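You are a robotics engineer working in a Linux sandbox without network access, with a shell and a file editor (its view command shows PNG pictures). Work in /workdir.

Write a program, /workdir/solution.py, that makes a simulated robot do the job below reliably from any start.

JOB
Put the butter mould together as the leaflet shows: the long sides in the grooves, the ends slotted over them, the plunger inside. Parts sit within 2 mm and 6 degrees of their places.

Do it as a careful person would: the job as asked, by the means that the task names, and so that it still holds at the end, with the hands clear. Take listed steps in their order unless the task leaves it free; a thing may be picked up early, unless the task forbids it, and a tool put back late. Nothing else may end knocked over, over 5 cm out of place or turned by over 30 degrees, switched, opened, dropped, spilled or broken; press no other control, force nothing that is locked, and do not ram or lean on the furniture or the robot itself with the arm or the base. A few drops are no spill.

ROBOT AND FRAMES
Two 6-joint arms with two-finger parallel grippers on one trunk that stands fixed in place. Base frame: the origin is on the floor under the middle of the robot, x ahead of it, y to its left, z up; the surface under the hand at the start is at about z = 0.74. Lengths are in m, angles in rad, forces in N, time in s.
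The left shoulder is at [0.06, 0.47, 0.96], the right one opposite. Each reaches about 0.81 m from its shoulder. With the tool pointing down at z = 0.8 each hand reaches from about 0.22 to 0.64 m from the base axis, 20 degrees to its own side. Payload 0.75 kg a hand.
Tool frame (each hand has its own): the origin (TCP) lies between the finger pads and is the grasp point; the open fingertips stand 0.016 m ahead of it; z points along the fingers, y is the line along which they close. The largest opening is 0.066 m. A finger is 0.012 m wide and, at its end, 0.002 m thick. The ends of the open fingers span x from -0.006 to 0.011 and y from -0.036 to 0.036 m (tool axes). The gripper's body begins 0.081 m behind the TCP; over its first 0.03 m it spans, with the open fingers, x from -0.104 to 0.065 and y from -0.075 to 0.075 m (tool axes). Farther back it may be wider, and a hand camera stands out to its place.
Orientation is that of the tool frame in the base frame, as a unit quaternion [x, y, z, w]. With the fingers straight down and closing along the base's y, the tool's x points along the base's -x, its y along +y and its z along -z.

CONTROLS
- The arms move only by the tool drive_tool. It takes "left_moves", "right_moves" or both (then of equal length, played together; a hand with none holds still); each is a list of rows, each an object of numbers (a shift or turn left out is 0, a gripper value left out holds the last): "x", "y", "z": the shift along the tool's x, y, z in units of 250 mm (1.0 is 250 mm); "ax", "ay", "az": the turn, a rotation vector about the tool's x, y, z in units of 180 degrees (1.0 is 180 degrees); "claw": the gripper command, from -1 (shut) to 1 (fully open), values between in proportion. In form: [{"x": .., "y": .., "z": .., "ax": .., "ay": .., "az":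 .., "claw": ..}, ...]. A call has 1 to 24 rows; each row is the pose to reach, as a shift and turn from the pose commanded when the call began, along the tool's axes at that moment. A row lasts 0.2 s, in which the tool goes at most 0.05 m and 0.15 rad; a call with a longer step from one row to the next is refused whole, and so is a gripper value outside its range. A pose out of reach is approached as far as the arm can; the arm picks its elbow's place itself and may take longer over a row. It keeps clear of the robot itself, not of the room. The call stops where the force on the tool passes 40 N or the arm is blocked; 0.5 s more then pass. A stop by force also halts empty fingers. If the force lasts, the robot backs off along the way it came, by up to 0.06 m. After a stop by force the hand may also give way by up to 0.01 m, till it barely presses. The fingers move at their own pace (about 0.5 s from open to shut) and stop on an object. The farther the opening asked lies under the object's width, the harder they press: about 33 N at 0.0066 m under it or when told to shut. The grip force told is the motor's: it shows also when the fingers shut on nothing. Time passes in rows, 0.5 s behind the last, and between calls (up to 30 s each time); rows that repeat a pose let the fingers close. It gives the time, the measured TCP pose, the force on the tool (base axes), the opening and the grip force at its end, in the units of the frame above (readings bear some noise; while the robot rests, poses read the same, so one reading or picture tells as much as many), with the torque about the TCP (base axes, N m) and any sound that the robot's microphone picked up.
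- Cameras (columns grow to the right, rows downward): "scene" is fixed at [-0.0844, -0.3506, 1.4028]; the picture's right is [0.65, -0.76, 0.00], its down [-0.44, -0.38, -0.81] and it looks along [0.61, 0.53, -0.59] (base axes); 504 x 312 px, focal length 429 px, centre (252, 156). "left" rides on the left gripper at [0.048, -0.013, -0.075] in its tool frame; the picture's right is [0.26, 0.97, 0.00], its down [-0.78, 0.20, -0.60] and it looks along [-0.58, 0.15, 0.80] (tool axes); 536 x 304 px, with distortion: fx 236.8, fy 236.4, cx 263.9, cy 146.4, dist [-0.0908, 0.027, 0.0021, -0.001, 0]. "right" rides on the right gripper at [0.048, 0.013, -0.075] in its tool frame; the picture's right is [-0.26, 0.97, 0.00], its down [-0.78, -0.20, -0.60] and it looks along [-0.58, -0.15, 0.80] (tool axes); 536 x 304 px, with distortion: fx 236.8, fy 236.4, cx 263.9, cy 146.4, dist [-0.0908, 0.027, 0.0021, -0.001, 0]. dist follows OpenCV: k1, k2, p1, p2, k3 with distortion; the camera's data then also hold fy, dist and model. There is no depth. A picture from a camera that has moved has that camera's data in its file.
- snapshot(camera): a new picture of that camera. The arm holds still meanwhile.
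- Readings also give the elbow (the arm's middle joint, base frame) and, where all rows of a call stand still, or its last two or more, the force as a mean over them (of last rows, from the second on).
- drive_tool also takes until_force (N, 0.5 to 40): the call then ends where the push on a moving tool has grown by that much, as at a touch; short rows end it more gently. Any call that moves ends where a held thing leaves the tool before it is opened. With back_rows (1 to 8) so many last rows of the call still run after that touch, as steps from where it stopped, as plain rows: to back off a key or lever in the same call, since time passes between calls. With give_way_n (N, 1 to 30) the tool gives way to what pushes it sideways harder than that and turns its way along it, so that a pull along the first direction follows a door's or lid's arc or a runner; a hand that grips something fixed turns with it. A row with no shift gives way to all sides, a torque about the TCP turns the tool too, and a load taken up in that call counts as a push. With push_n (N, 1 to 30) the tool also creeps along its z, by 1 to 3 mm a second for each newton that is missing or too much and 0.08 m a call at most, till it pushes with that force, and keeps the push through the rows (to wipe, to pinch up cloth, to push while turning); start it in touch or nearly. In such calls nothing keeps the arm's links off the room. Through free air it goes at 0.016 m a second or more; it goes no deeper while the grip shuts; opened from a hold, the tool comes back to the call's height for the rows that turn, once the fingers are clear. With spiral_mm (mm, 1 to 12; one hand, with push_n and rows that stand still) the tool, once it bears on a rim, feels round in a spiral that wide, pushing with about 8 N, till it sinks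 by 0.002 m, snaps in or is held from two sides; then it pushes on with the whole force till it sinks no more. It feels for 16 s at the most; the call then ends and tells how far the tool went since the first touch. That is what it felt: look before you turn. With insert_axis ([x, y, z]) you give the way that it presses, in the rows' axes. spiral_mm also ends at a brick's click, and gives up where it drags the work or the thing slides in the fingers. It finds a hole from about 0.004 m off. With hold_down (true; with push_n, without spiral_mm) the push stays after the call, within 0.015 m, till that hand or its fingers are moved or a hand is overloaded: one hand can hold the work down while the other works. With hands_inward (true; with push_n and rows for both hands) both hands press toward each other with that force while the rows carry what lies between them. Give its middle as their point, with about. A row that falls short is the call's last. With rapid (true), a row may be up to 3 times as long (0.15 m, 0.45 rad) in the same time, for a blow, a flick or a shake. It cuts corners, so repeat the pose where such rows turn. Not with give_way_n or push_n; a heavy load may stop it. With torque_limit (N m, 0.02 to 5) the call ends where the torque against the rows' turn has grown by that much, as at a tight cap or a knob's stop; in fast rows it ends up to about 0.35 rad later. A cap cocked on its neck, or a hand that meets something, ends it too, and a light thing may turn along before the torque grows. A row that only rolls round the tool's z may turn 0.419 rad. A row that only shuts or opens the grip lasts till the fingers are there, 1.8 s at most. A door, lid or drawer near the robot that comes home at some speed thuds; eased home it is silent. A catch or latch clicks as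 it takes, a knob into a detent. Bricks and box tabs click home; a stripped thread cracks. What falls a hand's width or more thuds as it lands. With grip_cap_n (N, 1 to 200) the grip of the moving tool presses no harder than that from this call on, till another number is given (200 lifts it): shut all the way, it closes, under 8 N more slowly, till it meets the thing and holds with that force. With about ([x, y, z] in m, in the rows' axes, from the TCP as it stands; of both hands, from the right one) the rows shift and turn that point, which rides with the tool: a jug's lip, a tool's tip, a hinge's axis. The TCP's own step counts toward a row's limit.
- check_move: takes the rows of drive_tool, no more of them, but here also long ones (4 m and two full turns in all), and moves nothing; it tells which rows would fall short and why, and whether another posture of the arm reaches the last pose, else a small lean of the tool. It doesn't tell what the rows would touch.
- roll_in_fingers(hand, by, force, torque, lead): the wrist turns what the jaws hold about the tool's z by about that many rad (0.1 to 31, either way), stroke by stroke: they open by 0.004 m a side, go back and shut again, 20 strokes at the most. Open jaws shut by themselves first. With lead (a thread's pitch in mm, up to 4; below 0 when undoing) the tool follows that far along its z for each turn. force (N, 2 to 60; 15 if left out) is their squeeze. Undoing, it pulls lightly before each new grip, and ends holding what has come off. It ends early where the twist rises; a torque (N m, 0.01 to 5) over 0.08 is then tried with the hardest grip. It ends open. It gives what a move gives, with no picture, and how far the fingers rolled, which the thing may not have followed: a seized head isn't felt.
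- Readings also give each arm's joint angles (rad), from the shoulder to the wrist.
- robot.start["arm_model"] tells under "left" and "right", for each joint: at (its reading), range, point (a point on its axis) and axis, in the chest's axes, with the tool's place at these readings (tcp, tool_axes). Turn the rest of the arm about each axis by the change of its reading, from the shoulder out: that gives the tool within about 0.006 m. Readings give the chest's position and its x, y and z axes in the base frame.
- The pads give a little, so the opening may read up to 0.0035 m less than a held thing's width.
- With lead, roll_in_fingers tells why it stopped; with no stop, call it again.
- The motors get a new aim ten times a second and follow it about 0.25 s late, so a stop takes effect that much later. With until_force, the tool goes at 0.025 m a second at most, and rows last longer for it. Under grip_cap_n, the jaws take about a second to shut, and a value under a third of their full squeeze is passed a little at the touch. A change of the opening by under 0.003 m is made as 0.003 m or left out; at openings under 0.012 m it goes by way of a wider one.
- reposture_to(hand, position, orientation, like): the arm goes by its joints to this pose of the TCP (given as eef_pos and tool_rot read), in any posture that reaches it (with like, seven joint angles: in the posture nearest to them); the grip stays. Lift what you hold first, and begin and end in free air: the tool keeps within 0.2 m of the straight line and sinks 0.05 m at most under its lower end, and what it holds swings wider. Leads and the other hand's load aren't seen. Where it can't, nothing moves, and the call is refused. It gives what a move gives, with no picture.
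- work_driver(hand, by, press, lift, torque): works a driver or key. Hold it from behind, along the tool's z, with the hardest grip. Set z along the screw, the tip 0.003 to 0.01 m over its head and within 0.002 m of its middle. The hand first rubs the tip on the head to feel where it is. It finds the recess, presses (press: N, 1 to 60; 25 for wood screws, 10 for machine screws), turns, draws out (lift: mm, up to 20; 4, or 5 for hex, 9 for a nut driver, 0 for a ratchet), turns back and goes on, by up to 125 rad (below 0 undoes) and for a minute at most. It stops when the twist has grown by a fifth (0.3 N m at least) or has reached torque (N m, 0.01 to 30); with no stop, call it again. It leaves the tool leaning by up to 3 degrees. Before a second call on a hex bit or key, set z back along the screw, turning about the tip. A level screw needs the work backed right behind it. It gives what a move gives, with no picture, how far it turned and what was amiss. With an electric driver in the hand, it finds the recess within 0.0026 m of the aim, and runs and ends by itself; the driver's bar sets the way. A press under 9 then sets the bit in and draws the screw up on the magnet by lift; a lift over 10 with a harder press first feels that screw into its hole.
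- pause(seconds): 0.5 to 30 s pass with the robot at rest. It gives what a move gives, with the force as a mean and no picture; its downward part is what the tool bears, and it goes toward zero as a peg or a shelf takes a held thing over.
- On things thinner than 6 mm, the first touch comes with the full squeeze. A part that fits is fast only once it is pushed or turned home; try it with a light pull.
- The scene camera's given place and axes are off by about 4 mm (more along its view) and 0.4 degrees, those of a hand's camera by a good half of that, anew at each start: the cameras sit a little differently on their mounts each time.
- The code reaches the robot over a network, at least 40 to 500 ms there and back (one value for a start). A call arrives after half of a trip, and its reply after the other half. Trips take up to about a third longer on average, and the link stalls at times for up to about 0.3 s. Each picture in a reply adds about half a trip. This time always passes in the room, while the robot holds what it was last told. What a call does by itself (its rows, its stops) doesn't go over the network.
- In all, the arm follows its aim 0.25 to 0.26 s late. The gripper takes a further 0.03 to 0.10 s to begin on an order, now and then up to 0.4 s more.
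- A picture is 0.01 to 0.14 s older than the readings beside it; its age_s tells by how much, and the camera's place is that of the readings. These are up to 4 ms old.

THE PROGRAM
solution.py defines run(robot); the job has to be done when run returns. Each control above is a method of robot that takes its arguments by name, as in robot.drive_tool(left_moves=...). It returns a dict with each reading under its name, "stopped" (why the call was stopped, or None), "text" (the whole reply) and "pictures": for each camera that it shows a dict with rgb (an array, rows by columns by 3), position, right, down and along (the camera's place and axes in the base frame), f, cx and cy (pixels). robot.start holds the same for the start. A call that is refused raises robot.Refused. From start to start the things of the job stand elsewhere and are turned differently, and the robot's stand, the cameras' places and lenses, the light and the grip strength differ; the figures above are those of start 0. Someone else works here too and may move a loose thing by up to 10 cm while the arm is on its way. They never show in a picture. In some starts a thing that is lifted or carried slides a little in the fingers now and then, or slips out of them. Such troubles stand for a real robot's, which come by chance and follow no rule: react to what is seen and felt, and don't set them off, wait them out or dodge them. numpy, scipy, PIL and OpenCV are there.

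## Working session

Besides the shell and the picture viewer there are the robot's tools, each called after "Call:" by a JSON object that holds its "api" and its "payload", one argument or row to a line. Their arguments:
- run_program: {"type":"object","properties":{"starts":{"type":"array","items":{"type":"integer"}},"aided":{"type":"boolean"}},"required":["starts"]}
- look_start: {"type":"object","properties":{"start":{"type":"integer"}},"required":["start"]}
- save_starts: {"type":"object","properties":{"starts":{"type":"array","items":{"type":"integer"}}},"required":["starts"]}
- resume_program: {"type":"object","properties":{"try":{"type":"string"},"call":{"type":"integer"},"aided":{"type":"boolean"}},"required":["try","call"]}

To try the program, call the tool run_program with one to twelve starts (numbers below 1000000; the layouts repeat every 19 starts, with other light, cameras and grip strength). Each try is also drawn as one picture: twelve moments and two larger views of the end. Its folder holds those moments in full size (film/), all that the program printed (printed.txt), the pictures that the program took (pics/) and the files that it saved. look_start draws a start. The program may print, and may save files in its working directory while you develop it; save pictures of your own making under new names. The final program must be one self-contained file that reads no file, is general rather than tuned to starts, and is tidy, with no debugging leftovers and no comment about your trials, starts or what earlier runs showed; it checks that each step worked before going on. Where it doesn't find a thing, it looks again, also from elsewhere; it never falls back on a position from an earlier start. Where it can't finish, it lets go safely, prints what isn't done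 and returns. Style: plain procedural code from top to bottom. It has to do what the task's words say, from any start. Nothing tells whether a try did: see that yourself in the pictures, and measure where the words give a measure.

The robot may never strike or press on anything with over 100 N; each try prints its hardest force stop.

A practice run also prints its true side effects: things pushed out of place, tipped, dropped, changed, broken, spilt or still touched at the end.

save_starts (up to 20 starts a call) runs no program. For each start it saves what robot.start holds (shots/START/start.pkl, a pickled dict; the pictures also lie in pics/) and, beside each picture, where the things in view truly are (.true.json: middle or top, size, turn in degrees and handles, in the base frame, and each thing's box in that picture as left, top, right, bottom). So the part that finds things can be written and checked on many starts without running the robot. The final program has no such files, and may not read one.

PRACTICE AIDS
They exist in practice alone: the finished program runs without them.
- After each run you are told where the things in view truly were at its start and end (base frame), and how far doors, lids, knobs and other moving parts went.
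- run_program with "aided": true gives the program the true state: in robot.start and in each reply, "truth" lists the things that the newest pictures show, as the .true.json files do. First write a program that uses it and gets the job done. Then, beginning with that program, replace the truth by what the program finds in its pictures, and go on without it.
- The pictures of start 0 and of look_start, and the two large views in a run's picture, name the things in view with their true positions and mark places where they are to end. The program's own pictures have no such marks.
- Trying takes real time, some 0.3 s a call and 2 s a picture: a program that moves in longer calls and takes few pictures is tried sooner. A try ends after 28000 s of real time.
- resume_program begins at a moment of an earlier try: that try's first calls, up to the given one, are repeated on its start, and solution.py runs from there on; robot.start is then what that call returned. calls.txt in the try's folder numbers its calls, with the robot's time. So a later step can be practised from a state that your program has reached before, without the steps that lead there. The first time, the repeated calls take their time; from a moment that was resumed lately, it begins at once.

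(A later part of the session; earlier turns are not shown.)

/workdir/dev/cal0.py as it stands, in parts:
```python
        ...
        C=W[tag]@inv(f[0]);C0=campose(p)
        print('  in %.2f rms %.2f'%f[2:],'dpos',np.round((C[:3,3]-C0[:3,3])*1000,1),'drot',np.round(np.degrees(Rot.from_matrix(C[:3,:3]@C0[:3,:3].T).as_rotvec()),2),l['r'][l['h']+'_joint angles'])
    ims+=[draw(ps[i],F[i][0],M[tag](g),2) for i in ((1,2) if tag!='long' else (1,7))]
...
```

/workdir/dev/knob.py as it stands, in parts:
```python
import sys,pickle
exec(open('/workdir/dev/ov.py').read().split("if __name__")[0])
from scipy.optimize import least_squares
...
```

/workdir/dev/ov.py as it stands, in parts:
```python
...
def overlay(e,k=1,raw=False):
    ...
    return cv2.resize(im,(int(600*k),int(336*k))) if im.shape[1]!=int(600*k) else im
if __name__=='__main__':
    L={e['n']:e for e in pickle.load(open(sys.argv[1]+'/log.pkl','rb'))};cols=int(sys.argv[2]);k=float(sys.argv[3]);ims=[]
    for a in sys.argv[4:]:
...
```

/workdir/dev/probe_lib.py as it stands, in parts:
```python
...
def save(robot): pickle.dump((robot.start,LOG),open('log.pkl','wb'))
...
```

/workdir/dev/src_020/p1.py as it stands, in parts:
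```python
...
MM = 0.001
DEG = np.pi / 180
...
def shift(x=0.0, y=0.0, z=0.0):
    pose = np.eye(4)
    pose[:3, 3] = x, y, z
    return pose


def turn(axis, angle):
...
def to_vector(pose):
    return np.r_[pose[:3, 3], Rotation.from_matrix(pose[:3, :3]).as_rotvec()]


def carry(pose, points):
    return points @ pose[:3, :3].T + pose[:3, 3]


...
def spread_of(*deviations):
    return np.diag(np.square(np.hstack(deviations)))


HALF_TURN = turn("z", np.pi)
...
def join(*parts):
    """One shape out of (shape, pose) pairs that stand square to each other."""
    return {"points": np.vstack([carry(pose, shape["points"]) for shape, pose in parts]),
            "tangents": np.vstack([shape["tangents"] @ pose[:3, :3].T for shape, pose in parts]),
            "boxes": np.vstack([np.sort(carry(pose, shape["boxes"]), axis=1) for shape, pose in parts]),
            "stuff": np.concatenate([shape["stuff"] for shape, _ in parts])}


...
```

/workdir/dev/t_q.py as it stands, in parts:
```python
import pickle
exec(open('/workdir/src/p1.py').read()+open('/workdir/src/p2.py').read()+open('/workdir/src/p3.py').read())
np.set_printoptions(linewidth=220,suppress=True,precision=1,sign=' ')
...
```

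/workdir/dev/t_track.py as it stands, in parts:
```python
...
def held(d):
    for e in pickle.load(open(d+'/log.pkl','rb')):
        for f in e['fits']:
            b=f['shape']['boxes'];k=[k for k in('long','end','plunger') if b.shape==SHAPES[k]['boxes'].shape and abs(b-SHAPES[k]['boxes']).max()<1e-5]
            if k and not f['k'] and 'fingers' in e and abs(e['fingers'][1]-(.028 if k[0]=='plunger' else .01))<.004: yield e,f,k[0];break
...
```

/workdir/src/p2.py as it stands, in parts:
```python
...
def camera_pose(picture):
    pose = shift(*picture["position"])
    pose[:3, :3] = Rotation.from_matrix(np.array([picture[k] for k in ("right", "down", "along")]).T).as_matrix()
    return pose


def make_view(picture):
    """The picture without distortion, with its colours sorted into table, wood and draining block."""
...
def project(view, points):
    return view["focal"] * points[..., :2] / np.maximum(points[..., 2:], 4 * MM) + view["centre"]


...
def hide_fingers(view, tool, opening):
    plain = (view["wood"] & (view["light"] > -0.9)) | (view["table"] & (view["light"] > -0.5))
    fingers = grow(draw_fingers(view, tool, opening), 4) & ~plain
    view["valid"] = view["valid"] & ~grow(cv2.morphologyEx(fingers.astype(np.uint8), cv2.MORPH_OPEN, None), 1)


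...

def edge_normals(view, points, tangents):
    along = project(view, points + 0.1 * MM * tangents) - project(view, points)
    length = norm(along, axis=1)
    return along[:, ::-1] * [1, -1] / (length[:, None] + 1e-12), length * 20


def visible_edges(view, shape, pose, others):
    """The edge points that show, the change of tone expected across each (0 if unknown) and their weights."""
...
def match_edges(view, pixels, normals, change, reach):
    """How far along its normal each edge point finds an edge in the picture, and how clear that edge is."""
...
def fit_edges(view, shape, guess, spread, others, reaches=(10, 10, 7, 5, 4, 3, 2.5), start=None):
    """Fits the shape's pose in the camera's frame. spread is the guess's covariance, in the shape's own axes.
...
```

View /workdir/dev/z1.png

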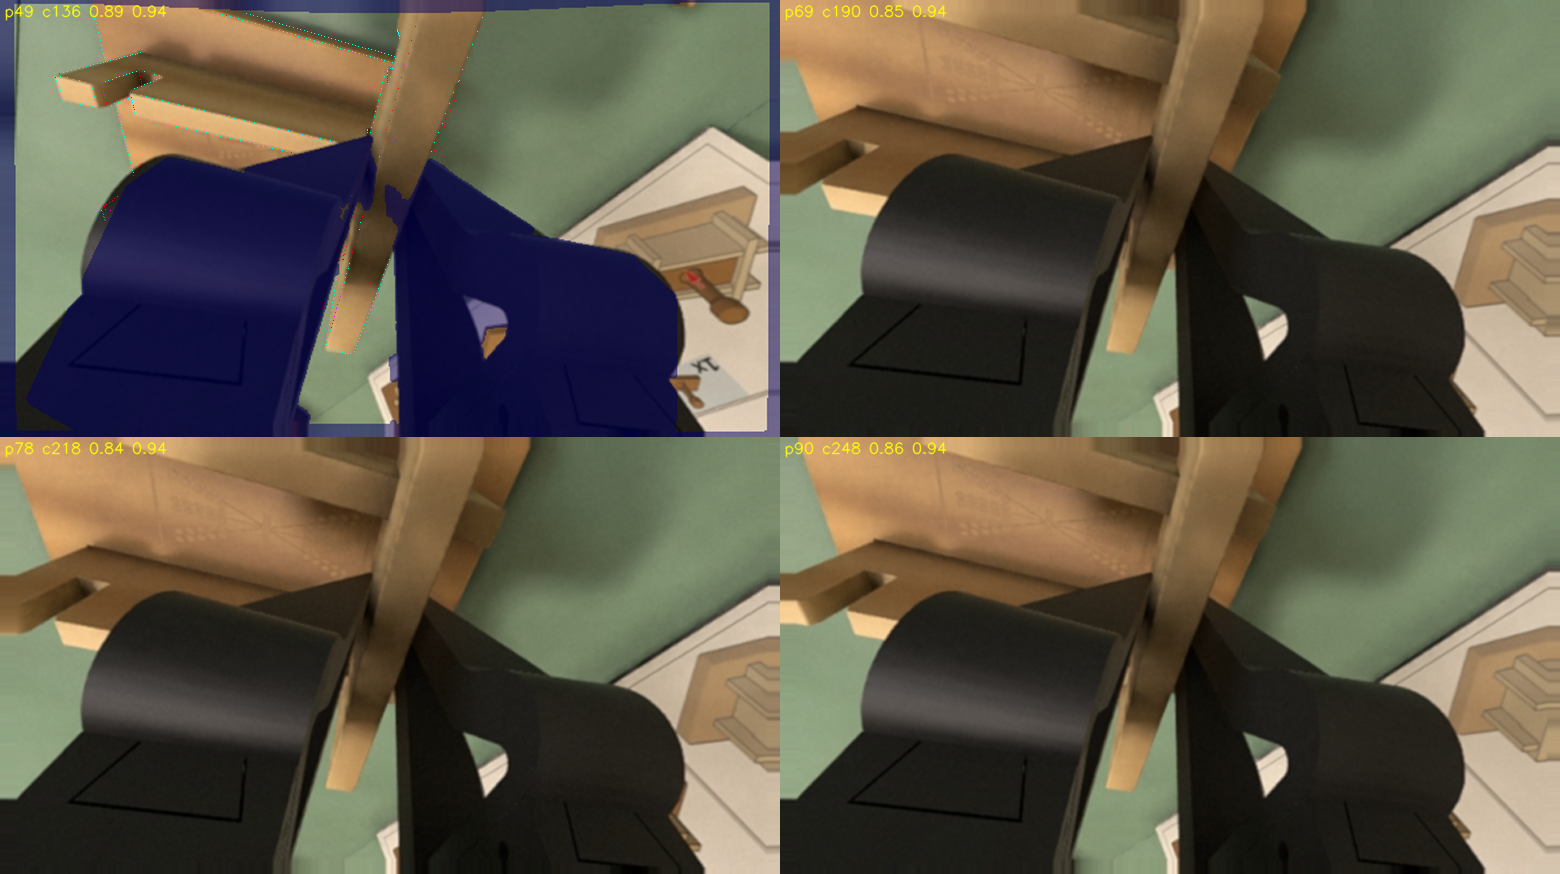

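```bash
cd /workdir; cat > dev/t_fit.py <<'EOF'
import sys,pickle,re
exec(open('/workdir/dev/ov.py').read().split("if __name__")[0])
np.set_printoptions(linewidth=200,suppress=True,precision=2)
L={e['n']:e for e in pickle.load(open(sys.argv[1]+'/log.pkl','rb'))};ims=[]
for n in map(int,sys.argv[2:]):
    e=L[n];v=make_view(e['picture']);hide_fingers(v,*e['fingers'])
    b=[g for g in e['fits'] if abs(g['shape']['boxes'][0,1,0]-.095)<1e-4][0]
    U=np.repeat([MM,DEG],3)
    print(n,'prior sd',np.sqrt(np.diag(b['spread']))/U,'post',np.sqrt(np.diag(b['fit']['spread']))/U,'match %.2f'%b['fit']['match'])
    ims.append(overlay(dict(e,fits=[b]),3)[:560,:1500])
    f=fit_edges(v,b['shape'],b['fit']['pose'],spread_of([5*MM]*3,[3*DEG]*3),b['others'],(14,14,10,10,7,5,4,3,2.5))
    print('  free',to_vector(inv(b['fit']['pose'])@f['pose'])/U,'sd',np.sqrt(np.diag(f['spread']))/U,'match %.2f'%f['match'])
    ims.append(overlay(dict(e,fits=[dict(b,fit=f)]),3)[:560,:1500])
Image.fromarray(np.vstack(ims[:2])).save('/workdir/dev/z1.png')
EOF
python dev/t_fit.py runs/022_start17 49 48 50 55 69
```

```text
49 prior sd [2.06 1.91 1.86 0.31 0.31 0.32] post [0.46 0.14 0.64 0.16 0.13 0.1 ] match 0.89
  free [-1.51 -0.27 -1.97  0.41 -0.04  0.12] sd [0.19 0.12 0.3  0.15 0.16 0.12] match 0.88
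48 prior sd [8.95 8.85 2.53 0.4  0.41 2.1 ] post [0.54 0.21 0.98 0.21 0.21 0.13] match 0.87
  free [ 0.54  0.04  1.17 -0.29 -0.48  0.12] sd [0.44 0.18 0.8  0.2  0.21 0.13] match 0.91
50 prior sd [2.34 2.17 2.   0.34 0.32 0.36] post [0.09 0.25 0.17 0.17 0.12 0.1 ] match 0.87
  free [ 0.07 -0.8  -0.14 -0.58 -0.03 -0.15] sd [0.1  0.51 0.23 0.37 0.17 0.16] match 0.91
55 prior sd [0.92 0.9  0.84 0.19 0.15 0.16] post [0.08 0.21 0.15 0.13 0.07 0.08] match 0.89
  free [ 0.04 -0.26 -0.05 -0.24 -0.03 -0.02] sd [0.09 0.41 0.19 0.31 0.11 0.11] match 0.93
69 prior sd [2.27 2.26 1.01 0.2  0.17 0.53] post [0.11 0.19 0.13 0.15 0.1  0.09] match 0.85
  free [ 0.04  0.09  0.15 -0.14  1.26 -0.49] sd [0.1  0.3  0.14 0.24 0.12 0.08] match 0.85
```

View /workdir/dev/z1.png

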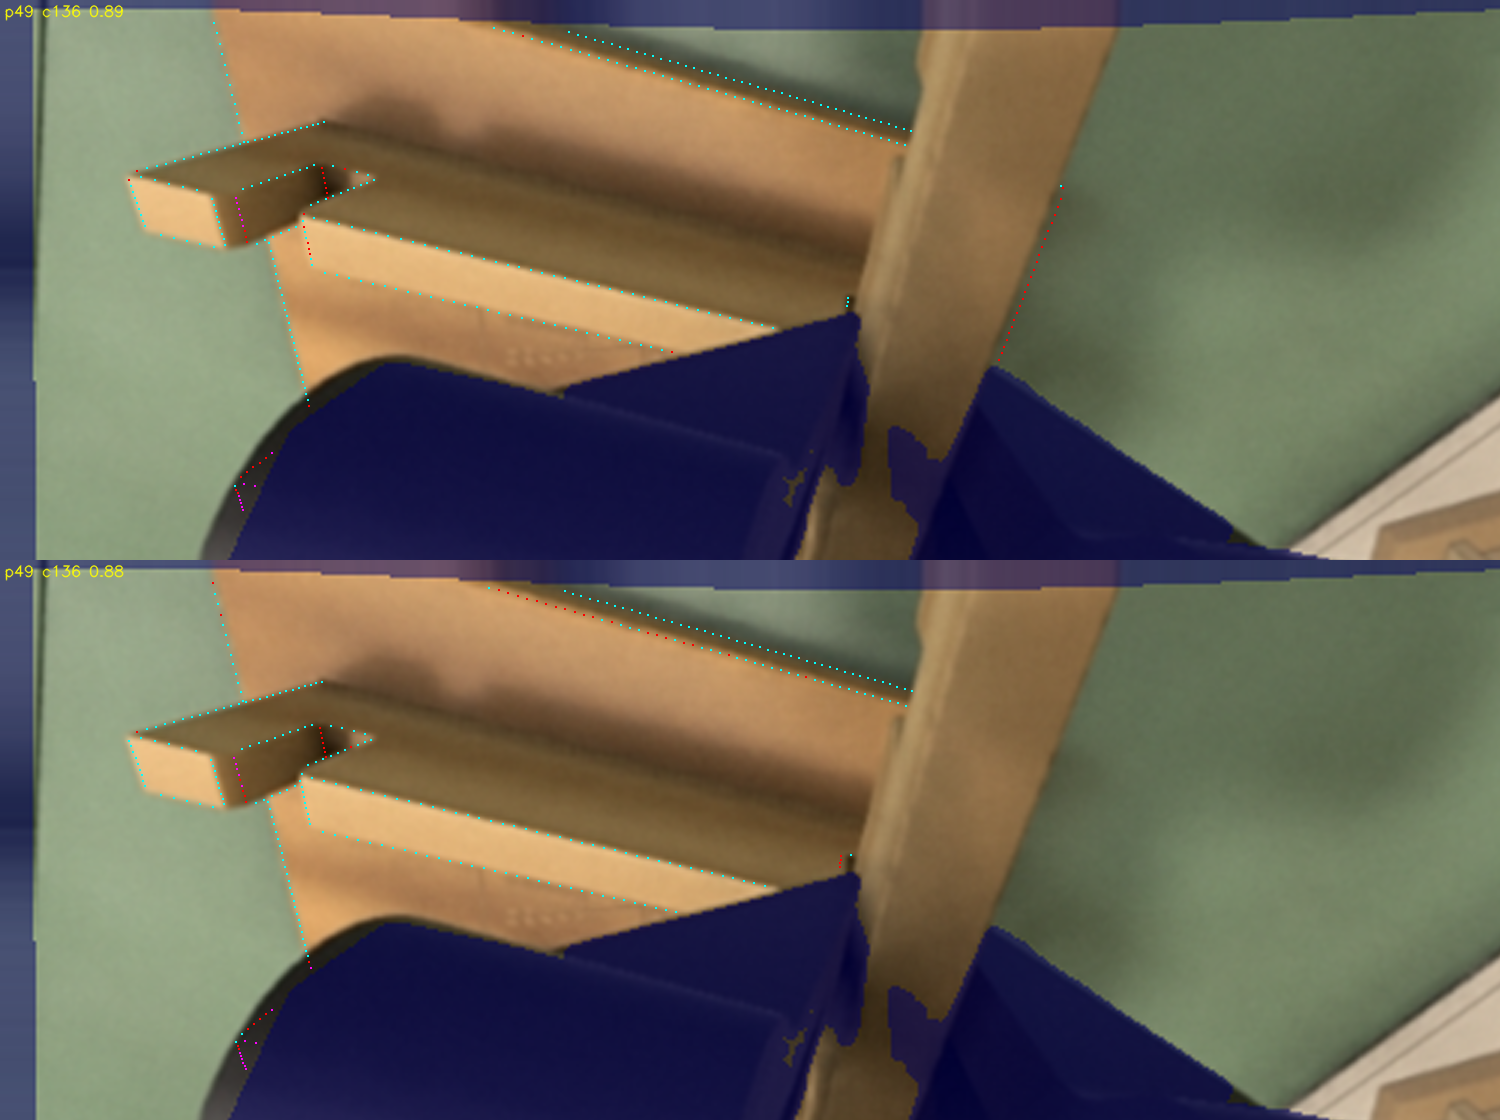

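```bash
cd /workdir; cat > dev/t_bias2.py <<'EOF'
import sys,pickle,re
exec(open('/workdir/dev/t_track.py').read().split("if __name__")[0])
N={"long":"long mould side","end":"short mould end","plunger":"butter mould plunger"};H={"long":.03,"end":.0263,"plunger":.043}
d=sys.argv[1];lo,hi=map(int,sys.argv[2:4])
for e,f,k in held(d):
    if not lo<=e['n']<=hi: continue
    b=[g for g in e['fits'] if abs(g['shape']['boxes'][0,1,0]-.095)<1e-4]
    T=e.get('truth') or []
    tb=[t for t in T if t['name']=='butter mould base'];tp=[t for t in T if t['name']==N[k]]
    if not b or not tb or not tp: continue
    b=b[0];v=make_view(e['picture']);hide_fingers(v,*e['fingers'])
    B=shift(*tb[0]['centre'])@turn('z',tb[0]['yaw']*DEG)@shift(z=-.011)
    if (camera_pose(e['picture'])@b['fit']['pose'])[:3,0]@B[:3,0]<0: B=B@HALF_TURN
    c=carry(inv(b['fit']['pose'])@f['guess'],np.array([0,0,H[k]]))
    t=min(tp,key=lambda t:norm(carry(inv(B),np.array(t['centre']))-c));tc=carry(inv(B),np.array(t['centre']))
    fr=fit_edges(v,b['shape'],b['fit']['pose'],spread_of([5*MM]*3,[3*DEG]*3),b['others'],(7,5,4,3,2.5))
    c2=carry(inv(fr['pose'])@f['guess'],np.array([0,0,H[k]]))
    print(e['n'],k,'true',tc/MM,'est',c/MM,'free',c2/MM,'freerot',to_vector(inv(b['fit']['pose'])@fr['pose'])[3:]/DEG,'base',tb[0]['centre'][:2],tb[0]['yaw'],'tilt',t['tilt'],'%.0f'%((t['foot_top_z'][1]-t['foot_top_z'][0])/MM))
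EOF
python dev/t_bias2.py runs/022_start17 10 36 | awk 'NR%2'; python dev/t_bias2.py runs/022_start17 48 70 | awk 'NR%2';  python dev/t_bias2.py runs/022_start11 37 68; grep "END\|INSPECT" runs/022_start11/dbg.txt | head -14| cut -c1-80
```

```text
11 long true [-59.9  25.3 125. ] est [-60.1  26.5 126.7] free [-58.5  26.5 126.6] freerot [ 0.  -0.8  0.1] base [0.493, 0.208] 22.0 tilt 0 61
13 long true [ 1.4 32.9 53. ] est [ 1.6 33.7 53.9] free [ 1.9 33.7 53.8] freerot [ 0.1 -0.1  0. ] base [0.493, 0.208] 22.0 tilt 0 61
15 long true [ 1.  31.9 54. ] est [ 1.  33.7 55.1] free [ 1.3 33.7 55. ] freerot [ 0. -0. -0.] base [0.492, 0.208] 22.0 tilt 1 60
17 long true [-0.8 32.7 51. ] est [-0.6 33.9 52.5] free [-0.3 33.9 52.4] freerot [ 0.1 -0.1  0. ] base [0.492, 0.208] 22.0 tilt 1 60
25 long true [-64.  -35.6 124. ] est [-64.  -36.5 125.7] free [-64.  -36.9 125.7] freerot [-0.2 -0.  -0. ] base [0.492, 0.207] 22.0 tilt 0 60
27 long true [  0.3 -31.4  53. ] est [ -0.1 -32.5  53.3] free [ -0.1 -32.6  53.2] freerot [-0.2  0.  -0. ] base [0.492, 0.207] 22.0 tilt 0 61
29 long true [  0.8 -32.7  55. ] est [  0.6 -33.   55.4] free [  0.7 -33.   55.4] freerot [-0.  0. -0.] base [0.492, 0.207] 22.0 tilt 0 60
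31 long true [  0.3 -31.4  53. ] est [  0.4 -32.9  53.5] free [  0.4 -33.   53.5] freerot [-0.  0.  0.] base [0.492, 0.207] 22.0 tilt 1 62
33 long true [  0.3 -31.4  53. ] est [  0.6 -32.4  53.4] free [  0.7 -32.3  53.4] freerot [-0.1  0.  -0.1] base [0.492, 0.207] 22.0 tilt 0 60
35 long true [ -0.8 -32.9  45. ] est [ -0.6 -33.5  45.6] free [ -0.6 -33.5  45.6] freerot [-0.1  0.  -0. ] base [0.492, 0.208] 21.0 tilt 0 61
48 end true [ 56.1  65.2 173. ] est [ 58.5  65.2 172.1] free [ 59.5  64.1 170.8] freerot [-0.3 -0.5  0.2] base [0.492, 0.208] 21.0 tilt 1 55
50 end true [ 51.    1.8 104. ] est [ 52.8   1.8 103.3] free [ 52.8   1.7 103.5] freerot [-0.6 -0.  -0.1] base [0.492, 0.208] 21.0 tilt 1 54
52 end true [ 50.7   0.9 102. ] est [ 53.    1.2 101.5] free [ 53.    1.2 101.5] freerot [-0.2 -0.  -0. ] base [0.492, 0.208] 21.0 tilt 1 54
54 end true [ 50.3  -0.  104. ] est [ 52.9   0.4 102.6] free [ 53.1   0.4 102.5] freerot [ 0.1 -0.1  0. ] base [0.492, 0.208] 21.0 tilt 1 55
56 end true [50.7  0.9 84. ] est [53.3  0.4 83.3] free [53.4  0.2 83.2] freerot [-0.2 -0.1  0. ] base [0.492, 0.208] 21.0 tilt 1 54
58 end true [51.3 -0.4 81. ] est [54.   0.1 79.4] free [53.4  0.2 80. ] freerot [-0.6  0.3 -0.3] base [0.492, 0.208] 21.0 tilt 1 55
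60 end true [ 51.6   0.5 121. ] est [ 54.5   0.  120.1] free [ 54.5  -0.2 120.1] freerot [-0.3 -0.   0. ] base [0.492, 0.208] 21.0 tilt 2 56
62 end true [ 50.3  -0.  105. ] est [ 53.    0.1 103.9] free [ 52.1  -0.3 104.6] freerot [-1.   0.3 -0.3] base [0.492, 0.208] 21.0 tilt 1 54
64 end true [ 51.3  -0.4 105. ] est [ 54.3  -0.2 103.8] free [ 54.3  -0.4 103.8] freerot [-0.2  0.  -0. ] base [0.492, 0.208] 21.0 tilt 1 54
66 end true [51.6  0.5 82. ] est [53.5  0.4 80.9] free [53.5  0.5 80.9] freerot [-0.1 -0.  -0. ] base [0.492, 0.208] 21.0 tilt 1 54
68 end true [52.6  0.2 80. ] est [55.  -0.1 78.7] free [54.9 -0.1 78.9] freerot [-0.2  0.  -0.1] base [0.492, 0.208] 21.0 tilt 1 54
70 end true [ 50.7   0.9 121. ] est [ 53.7   0.4 120. ] free [ 54.1   0.3 119.9] freerot [-0.1 -0.2  0. ] base [0.492, 0.208] 21.0 tilt 1 53
38 end true [ 51.3  62.8 171. ] est [ 54.3  61.7 171.1] free [ 55.7  60.4 169.2] freerot [-0.4 -0.7  0.2] base [0.481, 0.151] -150.0 tilt 0 53
39 end true [ 49.7  52.1 121. ] est [ 52.7  50.8 120.4] free [ 53.4  50.8 120. ] freerot [ 0.1 -0.3  0.1] base [0.481, 0.151] -150.0 tilt 1 54
40 end true [ 50.2   1.  103. ] est [ 52.7  -0.3 102.9] free [ 52.6  -0.3 103. ] freerot [-0.2  0.  -0.1] base [0.481, 0.151] -150.0 tilt 1 53
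41 end true [ 52.5   0.9 105. ] est [ 55.1   0.1 104.5] free [ 55.2   0.  104.5] freerot [-0.3 -0.1 -0. ] base [0.481, 0.151] -150.0 tilt 1 54
42 end true [51.1  0.5 84. ] est [52.8 -0.4 83.8] free [52.6 -0.3 84.2] freerot [-0.3  0.1 -0.2] base [0.481, 0.151] -150.0 tilt 1 53
43 end true [52.  0. 83.] est [53.7 -0.7 82.3] free [53.2 -0.6 82.7] freerot [-0.3  0.2 -0.2] base [0.481, 0.151] -150.0 tilt 1 53
44 end true [53.3  0.4 82. ] est [54.9 -0.9 81.4] free [54.5 -0.6 82. ] freerot [-0.4  0.2 -0.2] base [0.481, 0.151] -150.0 tilt 1 54
45 end true [54.7  0.7 49. ] est [55.3  0.  49.1] free [55.4  0.1 48.9] freerot [-0.2  0.2 -0. ] base [0.48, 0.151] -150.0 tilt 1 53
61 end true [-59.5  60.9 170. ] est [-58.2  61.2 171.7] free [-57.4  60.8 172.1] freerot [-0.2 -0.3  0.1] base [0.48, 0.151] -150.0 tilt 1 53
62 end true [-58.3  51.  119. ] est [-57.1  51.6 120.4] free [-57.9  51.6 120. ] freerot [ 0.1  0.4 -0.1] base [0.48, 0.151] -150.0 tilt 0 54
63 end true [-55.6  -0.2 101. ] est [-54.9   0.  102.5] free [-54.6  -0.  102.7] freerot [-0.1 -0.2 -0. ] base [0.48, 0.151] -150.0 tilt 1 54
64 end true [-56.9  -0.6  82. ] est [-56.6   0.1  82.9] free [-56.2   0.1  83.3] freerot [ 0.1 -0.4 -0. ] base [0.48, 0.151] -150.0 tilt 1 53
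65 end true [-57.8  -0.1  80. ] est [-57.    0.   81.4] free [-56.5   0.   81.9] freerot [ 0.1 -0.4 -0. ] base [0.48, 0.151] -150.0 tilt 1 54
66 end true [-58.3  -1.   79. ] est [-57.4  -0.5  80.7] free [-56.9  -0.4  81.2] freerot [ 0.3 -0.4 -0. ] base [0.48, 0.151] -150.0 tilt 0 53
67 end true [-56.6  -2.   78. ] est [-56.   -0.4  79.4] free [-56.   -0.2  79.7] freerot [ 0.6 -0.1 -0.1] base [0.48, 0.151] -150.0 tilt 0 54
68 end true [-56.6  -2.   78. ] est [-55.7  -1.   79.2] free [-55.4   0.1  79.8] freerot [ 1.  -0.2 -0. ] base [0.48, 0.151] -150.0 tilt 0 54
c38 p13 END [ 0.47 -0.51  1.28 -0.12 -0.09  0.05]
c46 p15 INSPECT long 1 [ 0.38 -0.26  0.16 -0.03 -0.01 -0.19] [0.4 33.2 15.0 | 0.
c73 p26 END [ 0.04 -0.78  0.29 -0.26 -0.47 -0.19]
c81 p28 INSPECT long 1 [ 0.58 -0.48  0.08  0.02 -0.03 -0.08] [0.6 33.0 15.0 | 0.
c81 p28 INSPECT long 2 [-0.5  -0.3   0.19  0.05  0.05 -0.01] [-0.5 -33.8 15.0 | 
c144 p45 END [ 0.39 -0.68  0.82 -0.84  0.1   0.35]
c151 p47 INSPECT long 1 [ 0.36 -0.43  0.01  0.04 -0.03  0.09] [0.4 33.1 15.0 | 0
c151 p47 INSPECT long 2 [-0.54  0.12  0.2   0.01  0.05  0.27] [-0.5 -33.4 15.0 |
c151 p47 INSPECT end 2 [-0.2  -0.75  0.07 -0.15  0.01  0.15] [55.8 -0.2 22.0 | 0
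c224 p69 END [ 0.05 -0.02  1.88  0.36 -0.2  -0.38]
c231 p71 INSPECT long 1 [ 0.19 -0.38 -0.05  0.02 -0.04  0.2 ] [0.2 33.1 15.0 | 0
c231 p71 INSPECT long 2 [-0.64  0.14 -0.03  0.02  0.04  0.31] [-0.6 -33.4 15.0 |
c231 p71 INSPECT end 1 [-0.33  0.36  0.78  0.18  0.06 -0.19] [-55.4 -0.3 22.0 | 
c231 p71 INSPECT end 2 [-0.27 -0.55  0.09  0.01 -0.   -0.11] [55.6 -0.3 22.0 | 0
```

```bash
cd /workdir; cat > dev/t_zoom.py <<'EOF'
import sys,pickle,re
exec(open('/workdir/dev/ov.py').read().split("if __name__")[0])
L={e['n']:e for e in pickle.load(open(sys.argv[1]+'/log.pkl','rb'))};ims=[];x0,x1,y0,y1=map(int,sys.argv[2].split(','));k=int(sys.argv[3])
for n in map(int,sys.argv[4:]):
    e=L[n];c=lambda im:im[y0*k:y1*k,x0*k:x1*k]
    ims.append(np.hstack([c(overlay(e,k,True)),c(overlay(e,k))]))
Image.fromarray(np.vstack(ims)).save('/workdir/dev/z1.png')
EOF
python dev/t_zoom.py runs/022_start17 250,410,0,130 5 54 68
```

```text
(no output)
```

View /workdir/dev/z1.png

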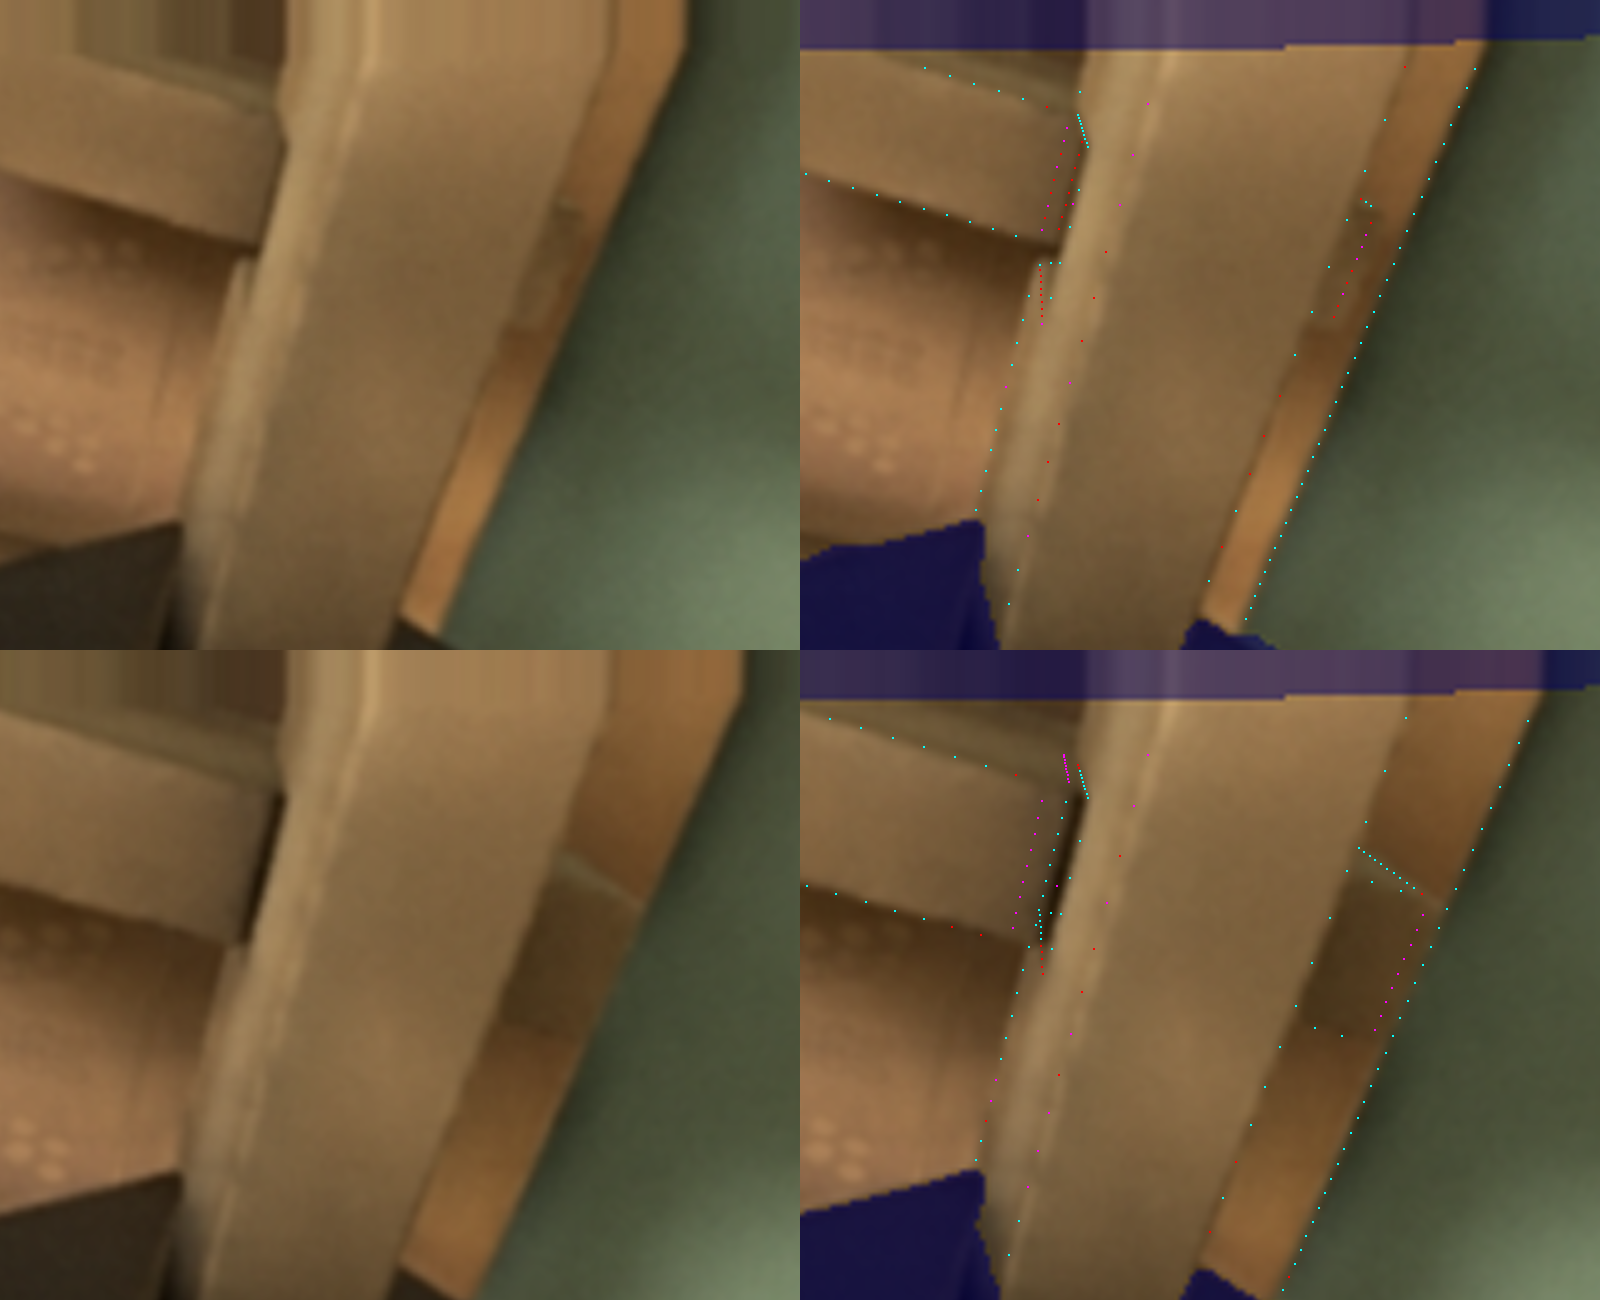

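```bash
cd /workdir; cat > dev/t_bundle.py <<'EOF'
import sys,pickle,re
exec(open('/workdir/src/p1.py').read()+open('/workdir/src/p2.py').read())
np.set_printoptions(linewidth=200,suppress=True,precision=2)
names=['f%','k1*100','cx','cy','aspect%','pxbias','base dx','base dy','base top','long dx','long top','long dy']
for d in sys.argv[1:]:
    H=np.zeros((12,12));g=np.zeros(12);cnt=0;R=[]
    for e in pickle.load(open(d+'/log.pkl','rb'))[:110]:
        b=[x for x in e['fits'] if abs(x['shape']['boxes'][0,1,0]-.095)<1e-4 and x['fit']['match']>.8 and 'fingers' in e and not x['a']]
        if not b or len(b[0]['shape']['boxes'])>16: continue
        b=b[0];v=make_view(e['picture']);hide_fingers(v,*e['fingers']);sh=b['shape']
        P=fit_edges(v,sh,b['fit']['pose'],spread_of([5*MM]*3,[3*DEG]*3),b['others'],(4,3,2.5))['pose']
        ch,change,w=visible_edges(v,sh,P,b['others']);loc=sh['points'][ch].astype(float);pts=carry(P,loc);px=project(v,pts)
        n,_=edge_normals(v,pts,sh['tangents'][ch]@P[:3,:3].T);off,clear=match_edges(v,px,n,change,3)
        w=w*clear/(1+(off/.8)**2)
        pull=np.c_[n,-(n*pts[:,:2]).sum(1)/pts[:,2]]*v['focal']/pts[:,2:]@P[:3,:3]
        J=np.c_[pull,np.cross(loc,pull)];u=px-v['centre'];r2=(u**2).sum(1)/v['focal']**2;rad=(u*n).sum(1)
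        slab=(abs(loc[:,0])>.0949)|(abs(loc[:,1])>.0674);lg=loc[:,2]>.0225
        K=np.c_[rad/100,rad*r2/100,n,u[:,1]*n[:,1]/100,-np.sign(change[:,1]),
            MM*pull[:,0]*np.sign(loc[:,0])*(abs(loc[:,0])>.0949),MM*pull[:,1]*np.sign(loc[:,1])*(abs(loc[:,1])>.0674),MM*pull[:,2]*slab*(loc[:,2]<.001)*-1,
            MM*pull[:,0]*np.sign(loc[:,0])*lg*(abs(loc[:,0])>.073),MM*pull[:,2]*(loc[:,2]>.07),MM*pull[:,1]*lg*np.sign(loc[:,1]-np.sign(loc[:,1])*.0335)]
        A=np.linalg.solve(J.T@(J*w[:,None])+np.diag([1e3]*3+[10]*3),(J*w[:,None]).T)
        K2=K-J@(A@K);o2=off-J@(A@off);H+=K2.T@(K2*w[:,None]);g+=K2.T@(w*o2);cnt+=1;R.append(np.average(o2**2,weights=w))
    print(d,cnt,'rms %.2f'%np.sqrt(np.mean(R)))
    for sel in (range(5),range(5,12),range(12)):
        s=list(sel);x=np.linalg.solve(H[np.ix_(s,s)]+.3*np.eye(len(s)),g[s]);print('  gain %.0f '%(x@g[s]),' '.join('%s %.2f'%(names[i],a) for i,a in zip(s,x)))
EOF
python dev/t_bundle.py runs/022_start{0,3,6,11,17} runs/020_start5 runs/019_start{1,2}
```

```text
runs/022_start0 29 rms 0.29
  gain 11  f% -0.30 k1*100 0.05 cx 0.37 cy -1.83 aspect% 0.13
  gain 28  pxbias -0.04 base dx 0.15 base dy 0.01 base top 0.76 long dx 0.14 long top 0.41 long dy -0.06
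  gain 31  f% 0.12 k1*100 -0.07 cx 0.29 cy 0.29 aspect% -0.23 pxbias -0.04 base dx 0.16 base dy 0.02 base top 1.08 long dx 0.15 long top 0.51 long dy -0.05
runs/022_start3 32 rms 0.39
  gain 41  f% -0.49 k1*100 -0.12 cx 0.43 cy -2.31 aspect% 0.07
  gain 73  pxbias 0.17 base dx -0.01 base dy -0.06 base top -0.76 long dx -0.02 long top 0.52 long dy -0.07
  gain 86  f% -0.60 k1*100 -0.29 cx 0.32 cy -1.59 aspect% -0.08 pxbias 0.17 base dx 0.12 base dy 0.01 base top -0.25 long dx 0.03 long top 0.31 long dy -0.06
runs/022_start6 27 rms 0.31
  gain 37  f% -0.91 k1*100 -0.49 cx 0.48 cy -1.14 aspect% 0.29
  gain 74  pxbias 0.07 base dx -0.15 base dy -0.14 base top -1.11 long dx 0.16 long top 0.38 long dy -0.09
  gain 86  f% -0.12 k1*100 -0.61 cx 0.44 cy 1.48 aspect% -0.13 pxbias 0.06 base dx -0.04 base dy -0.09 base top -0.94 long dx 0.25 long top 0.55 long dy -0.08
runs/022_start11 27 rms 0.40
  gain 46  f% -0.78 k1*100 -0.06 cx 0.01 cy -2.23 aspect% 0.16
  gain 165  pxbias 0.26 base dx -0.07 base dy -0.12 base top -2.90 long dx 0.04 long top 0.53 long dy -0.08
  gain 171  f% -0.49 k1*100 -0.21 cx -0.19 cy -1.14 aspect% 0.11 pxbias 0.26 base dx 0.03 base dy -0.07 base top -2.79 long dx 0.06 long top 0.33 long dy -0.08
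runs/022_start17 85 rms 0.42
  gain 347  f% -0.95 k1*100 -0.29 cx -0.46 cy -2.34 aspect% 0.23
  gain 549  pxbias 0.14 base dx -0.13 base dy -0.03 base top -2.63 long dx 0.07 long top 0.59 long dy -0.16
  gain 644  f% -0.91 k1*100 -0.46 cx -1.18 cy -2.80 aspect% 0.18 pxbias 0.13 base dx 0.22 base dy 0.13 base top -2.34 long dx 0.22 long top 0.28 long dy -0.15
runs/020_start5 86 rms 0.23
  gain 40  f% -0.52 k1*100 0.05 cx -0.24 cy -2.88 aspect% 0.30
  gain 84  pxbias 0.04 base dx 0.13 base dy 0.04 base top -0.09 long dx 0.10 long top 0.68 long dy -0.04
  gain 108  f% 0.06 k1*100 -0.31 cx -0.16 cy 0.43 aspect% -0.19 pxbias 0.04 base dx 0.29 base dy 0.06 base top 0.11 long dx 0.20 long top 0.84 long dy -0.03
runs/019_start1 27 rms 0.30
  gain 37  f% -0.86 k1*100 -0.32 cx 0.38 cy -1.74 aspect% 0.16
  gain 78  pxbias 0.02 base dx -0.03 base dy 0.15 base top -1.97 long dx 0.27 long top 0.37 long dy -0.03
  gain 101  f% -0.37 k1*100 -0.55 cx -0.36 cy -0.48 aspect% 0.13 pxbias 0.02 base dx 0.11 base dy 0.18 base top -2.04 long dx 0.31 long top 0.30 long dy -0.04
runs/019_start2 21 rms 0.28
  gain 31  f% -1.14 k1*100 -0.12 cx -0.13 cy -3.12 aspect% 0.49
  gain 40  pxbias 0.03 base dx 0.05 base dy -0.01 base top -0.88 long dx 0.10 long top 0.75 long dy -0.07
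  gain 46  f% -0.78 k1*100 -0.35 cx -0.03 cy -2.12 aspect% 0.31 pxbias 0.03 base dx 0.16 base dy 0.02 base top -1.00 long dx 0.14 long top 0.36 long dy -0.07
```

```bash
cd /workdir; cat > dev/t_bias3.py <<'EOF'
import sys,pickle,re,glob
exec(open('/workdir/dev/t_track.py').read().split("if __name__")[0])
N={"long":"long mould side","end":"short mould end","plunger":"butter mould plunger"};H={"long":.03,"end":.0263,"plunger":.043}
data=[];ft={}
for d in sorted(glob.glob('runs/02[02]_start*')):
  last=-9;lastk=None;gid=0;cnt=0
  for e,f,k in held(d):
    if e['n']-last>3 or k!=lastk: gid=e['n'];cnt=0
    last=e['n'];lastk=k
    b=[g for g in e['fits'] if abs(g['shape']['boxes'][0,1,0]-.095)<1e-4]
    T=e.get('truth') or []
    for t in T:
        if 'mould' in t['name'] and t['tilt']==0 and t['foot_top_z'][0]<.764: ft[(t['name'],)+tuple(t['foot_top_z'])+(t['centre'][2],)]=ft.get((t['name'],)+tuple(t['foot_top_z'])+(t['centre'][2],),0)+1
    tb=[t for t in T if t['name']=='butter mould base'];tp=[t for t in T if t['name']==N[k]]
    if not b or not tb or not tp or cnt>5 or f['fit']['match']<.75: continue
    b=b[0];c=carry(inv(b['fit']['pose'])@f['guess'],np.array([0,0,H[k]]))
    if c[2]>{'long':.06,'end':.11,'plunger':.125}[k] : continue
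    B=shift(*tb[0]['centre'])@turn('z',tb[0]['yaw']*DEG)@shift(z=-.011)
    if (camera_pose(e['picture'])@b['fit']['pose'])[:3,0]@B[:3,0]<0: B=B@HALF_TURN
    tc=min((carry(inv(B),np.array(t['centre'])) for t in tp),key=lambda t:norm(t-c))
    v=make_view(e['picture']);hide_fingers(v,*e['fingers']);cnt+=1
    data.append(dict(id=(d[5:],gid,k),v=v,b=b,part=f['guess'],f=f,tc=tc,tool=e['fingers'][0],n=e['n']))
pickle.dump(data,open('/tmp/bias.pkl','wb'));print(len(data))
for k,n in sorted(ft.items()): 
    if n>3: print(k,n)
EOF
python dev/t_bias3.py
cat > dev/t_bias4.py <<'EOF'
import sys,pickle
exec(open('/workdir/src/p1.py').read()+open('/workdir/src/p2.py').read())
np.set_printoptions(linewidth=200,suppress=True,precision=1,sign=' ')
H={"long":.03,"end":.0263,"plunger":.043}
data=pickle.load(open('/tmp/bias.pkl','rb'))
def lift(sh,dz):
    s={k:v.copy() for k,v in sh.items()};s['points'][s['points'][:,2]>.04,2]+=dz;m=s['boxes'][:,:,2]>.04;s['boxes'][:,:,2][m]+=dz;return s
def nobottom(sh):
    m=sh['points'][:,2]>.021;return dict(sh,points=sh['points'][m],tangents=sh['tangents'][m])
V={'logged':None,'free':lambda s:s,'lift.6':lambda s:lift(s,.0006),'lift+nobot':lambda s:nobottom(lift(s,.0006))}
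G={}
for x in data:
    b=x['b'];row=[]
    for name,fn in V.items():
        P=b['fit']['pose'] if fn is None else fit_edges(x['v'],fn(b['shape']),b['fit']['pose'],spread_of([5*MM]*3,[2*DEG]*3),b['others'],(7,7,5,4,3,2.5,2.5))['pose']
        c=carry(inv(P)@x['part'],np.array([0,0,H[x['id'][2]]]));tool=inv(P)@x['tool']
        ax=np.array([tool[:3,0]*[1,1,0],-tool[:3,1]*[1,1,0],[0,0,1]]);row.append(ax@(x['tc']-c)/MM)
    side=np.sign(np.round(-(ax@c)[1]/.02))
    G.setdefault((x['id'][2],side)+x['id'][:2],[]).append(row)
print(list(V))
for k in sorted(G): print(k,len(G[k]),*np.median(G[k],0))
EOF
python dev/t_bias4.py
```

```text
99
('butter mould base', 0.74, 0.762, 0.751) 337
('butter mould plunger', 0.74, 0.827, 0.783) 308
('long mould side', 0.748, 0.808, 0.778) 38
('long mould side', 0.755, 0.815, 0.785) 492
('short mould end', 0.748, 0.801, 0.774) 330
('short mould end', 0.762, 0.815, 0.788) 66
('short mould end', 0.762, 0.815, 0.789) 19
['logged', 'free', 'lift.6', 'lift+nobot']
('end', np.float64(-1.0), '022_start0', 62) 5 [-0.4  0.2 -0.8] [-0.5  0.3 -0.9] [-0.4  0.3 -1.4] [-0.4  0.3 -1.4]
('end', np.float64(-1.0), '022_start11', 60) 6 [-0.6  0.8 -1.4] [-0.7  1.  -1.7] [-0.6  1.  -2.2] [-0.6  1.  -2.2]
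('end', np.float64(-1.0), '022_start17', 186) 6 [-0.6  0.5 -1.4] [-0.7  0.1 -1.1] [-0.7  0.2 -1.7] [-0.7  0.2 -1.7]
('end', np.float64(1.0), '022_start0', 43) 6 [ 0.7  1.3  0.6] [ 0.8  1.4  0.8] [ 0.7  0.6 -0.5] [ 0.7  0.6 -0.5]
('end', np.float64(1.0), '022_start11', 37) 6 [ 0.9  1.7  0.3] [ 0.9  1.3  0.1] [ 0.8  1.2 -0.3] [ 0.8  1.2 -0.3]
('end', np.float64(1.0), '022_start17', 47) 6 [-0.1  2.3  0.9] [ 0.   2.3  0.9] [ 0.   1.3  0.1] [ 0.   1.3  0.1]
('end', np.float64(1.0), '022_start3', 35) 6 [-0.2  1.4  0.3] [-0.3  1.  -0.3] [-0.3  0.9 -0.7] [-0.3  0.9 -0.7]
('end', np.float64(1.0), '022_start6', 38) 2 [ 0.5  2.   0.1] [ 0.5  1.8 -0.4] [ 0.4  1.2 -1.2] [ 0.4  1.2 -1.2]
('long', np.float64(-1.0), '022_start0', 6) 2 [-0.5 -2.  -3. ] [ 0.  -2.1 -2.8] [ 0.  -2.1 -2.8] [ 0.  -2.1 -2.8]
('long', np.float64(-1.0), '022_start11', 19) 5 [ 0.7 -1.  -0.3] [ 0.5 -1.2 -0.3] [ 0.7 -0.8 -0.6] [ 0.7 -0.8 -0.6]
('long', np.float64(-1.0), '022_start17', 24) 6 [-0.1 -1.  -0.4] [-0.1 -1.1 -0.4] [ 0.  -0.6 -1. ] [ 0.  -0.6 -1. ]
('long', np.float64(-1.0), '022_start3', 6) 3 [ 0.  -1.9  0.4] [-0.5 -2.3  0.6] [-0.5 -2.3  0.6] [-0.5 -2.3  0.6]
('long', np.float64(-1.0), '022_start6', 21) 4 [ 1.3 -0.7  0.9] [ 1.2 -0.9  0.9] [ 1.4 -0.5  0.2] [ 1.4 -0.5  0.2]
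('long', np.float64(1.0), '022_start0', 22) 6 [ 0.9  0.4 -1.2] [ 0.4  0.9 -1.2] [ 0.4  0.8 -1.6] [ 0.4  0.8 -1.6]
('long', np.float64(1.0), '022_start11', 9) 2 [ 0.9  0.2 -1.3] [ 0.6  0.2 -1.3] [ 0.6  0.2 -1.3] [ 0.6  0.2 -1.3]
('long', np.float64(1.0), '022_start17', 10) 6 [ 0.   1.3 -1.1] [ 0.3  1.3 -1.1] [ 0.3  1.3 -1.1] [ 0.3  1.3 -1.1]
('long', np.float64(1.0), '022_start3', 17) 4 [-0.4 -0.2 -0.5] [-0.7  0.3 -0.6] [-0.7  0.1 -0.9] [-0.7  0.1 -0.9]
('long', np.float64(1.0), '022_start6', 6) 6 [ 0.9  1.2 -0.6] [ 1.   1.2 -0.5] [ 1.   1.2 -0.5] [ 1.   1.2 -0.5]
('plunger', np.float64(0.0), '022_start0', 75) 1 [ 0.1 -0.8 -1.5] [ 0.  -1.  -1.5] [ 0.3 -0.8 -1.9] [ 0.3 -0.8 -1.9]
('plunger', np.float64(0.0), '022_start11', 77) 5 [ 0.5  0.2 -0.9] [ 0.2  0.2 -0.8] [ 0.4  0.3 -1.1] [ 0.4  0.3 -1.1]
('plunger', np.float64(0.0), '022_start17', 217) 6 [-0.5  0.4 -1.2] [-0.4  0.5 -1.1] [-0.3  0.5 -1.5] [-0.3  0.5 -1.5]
```

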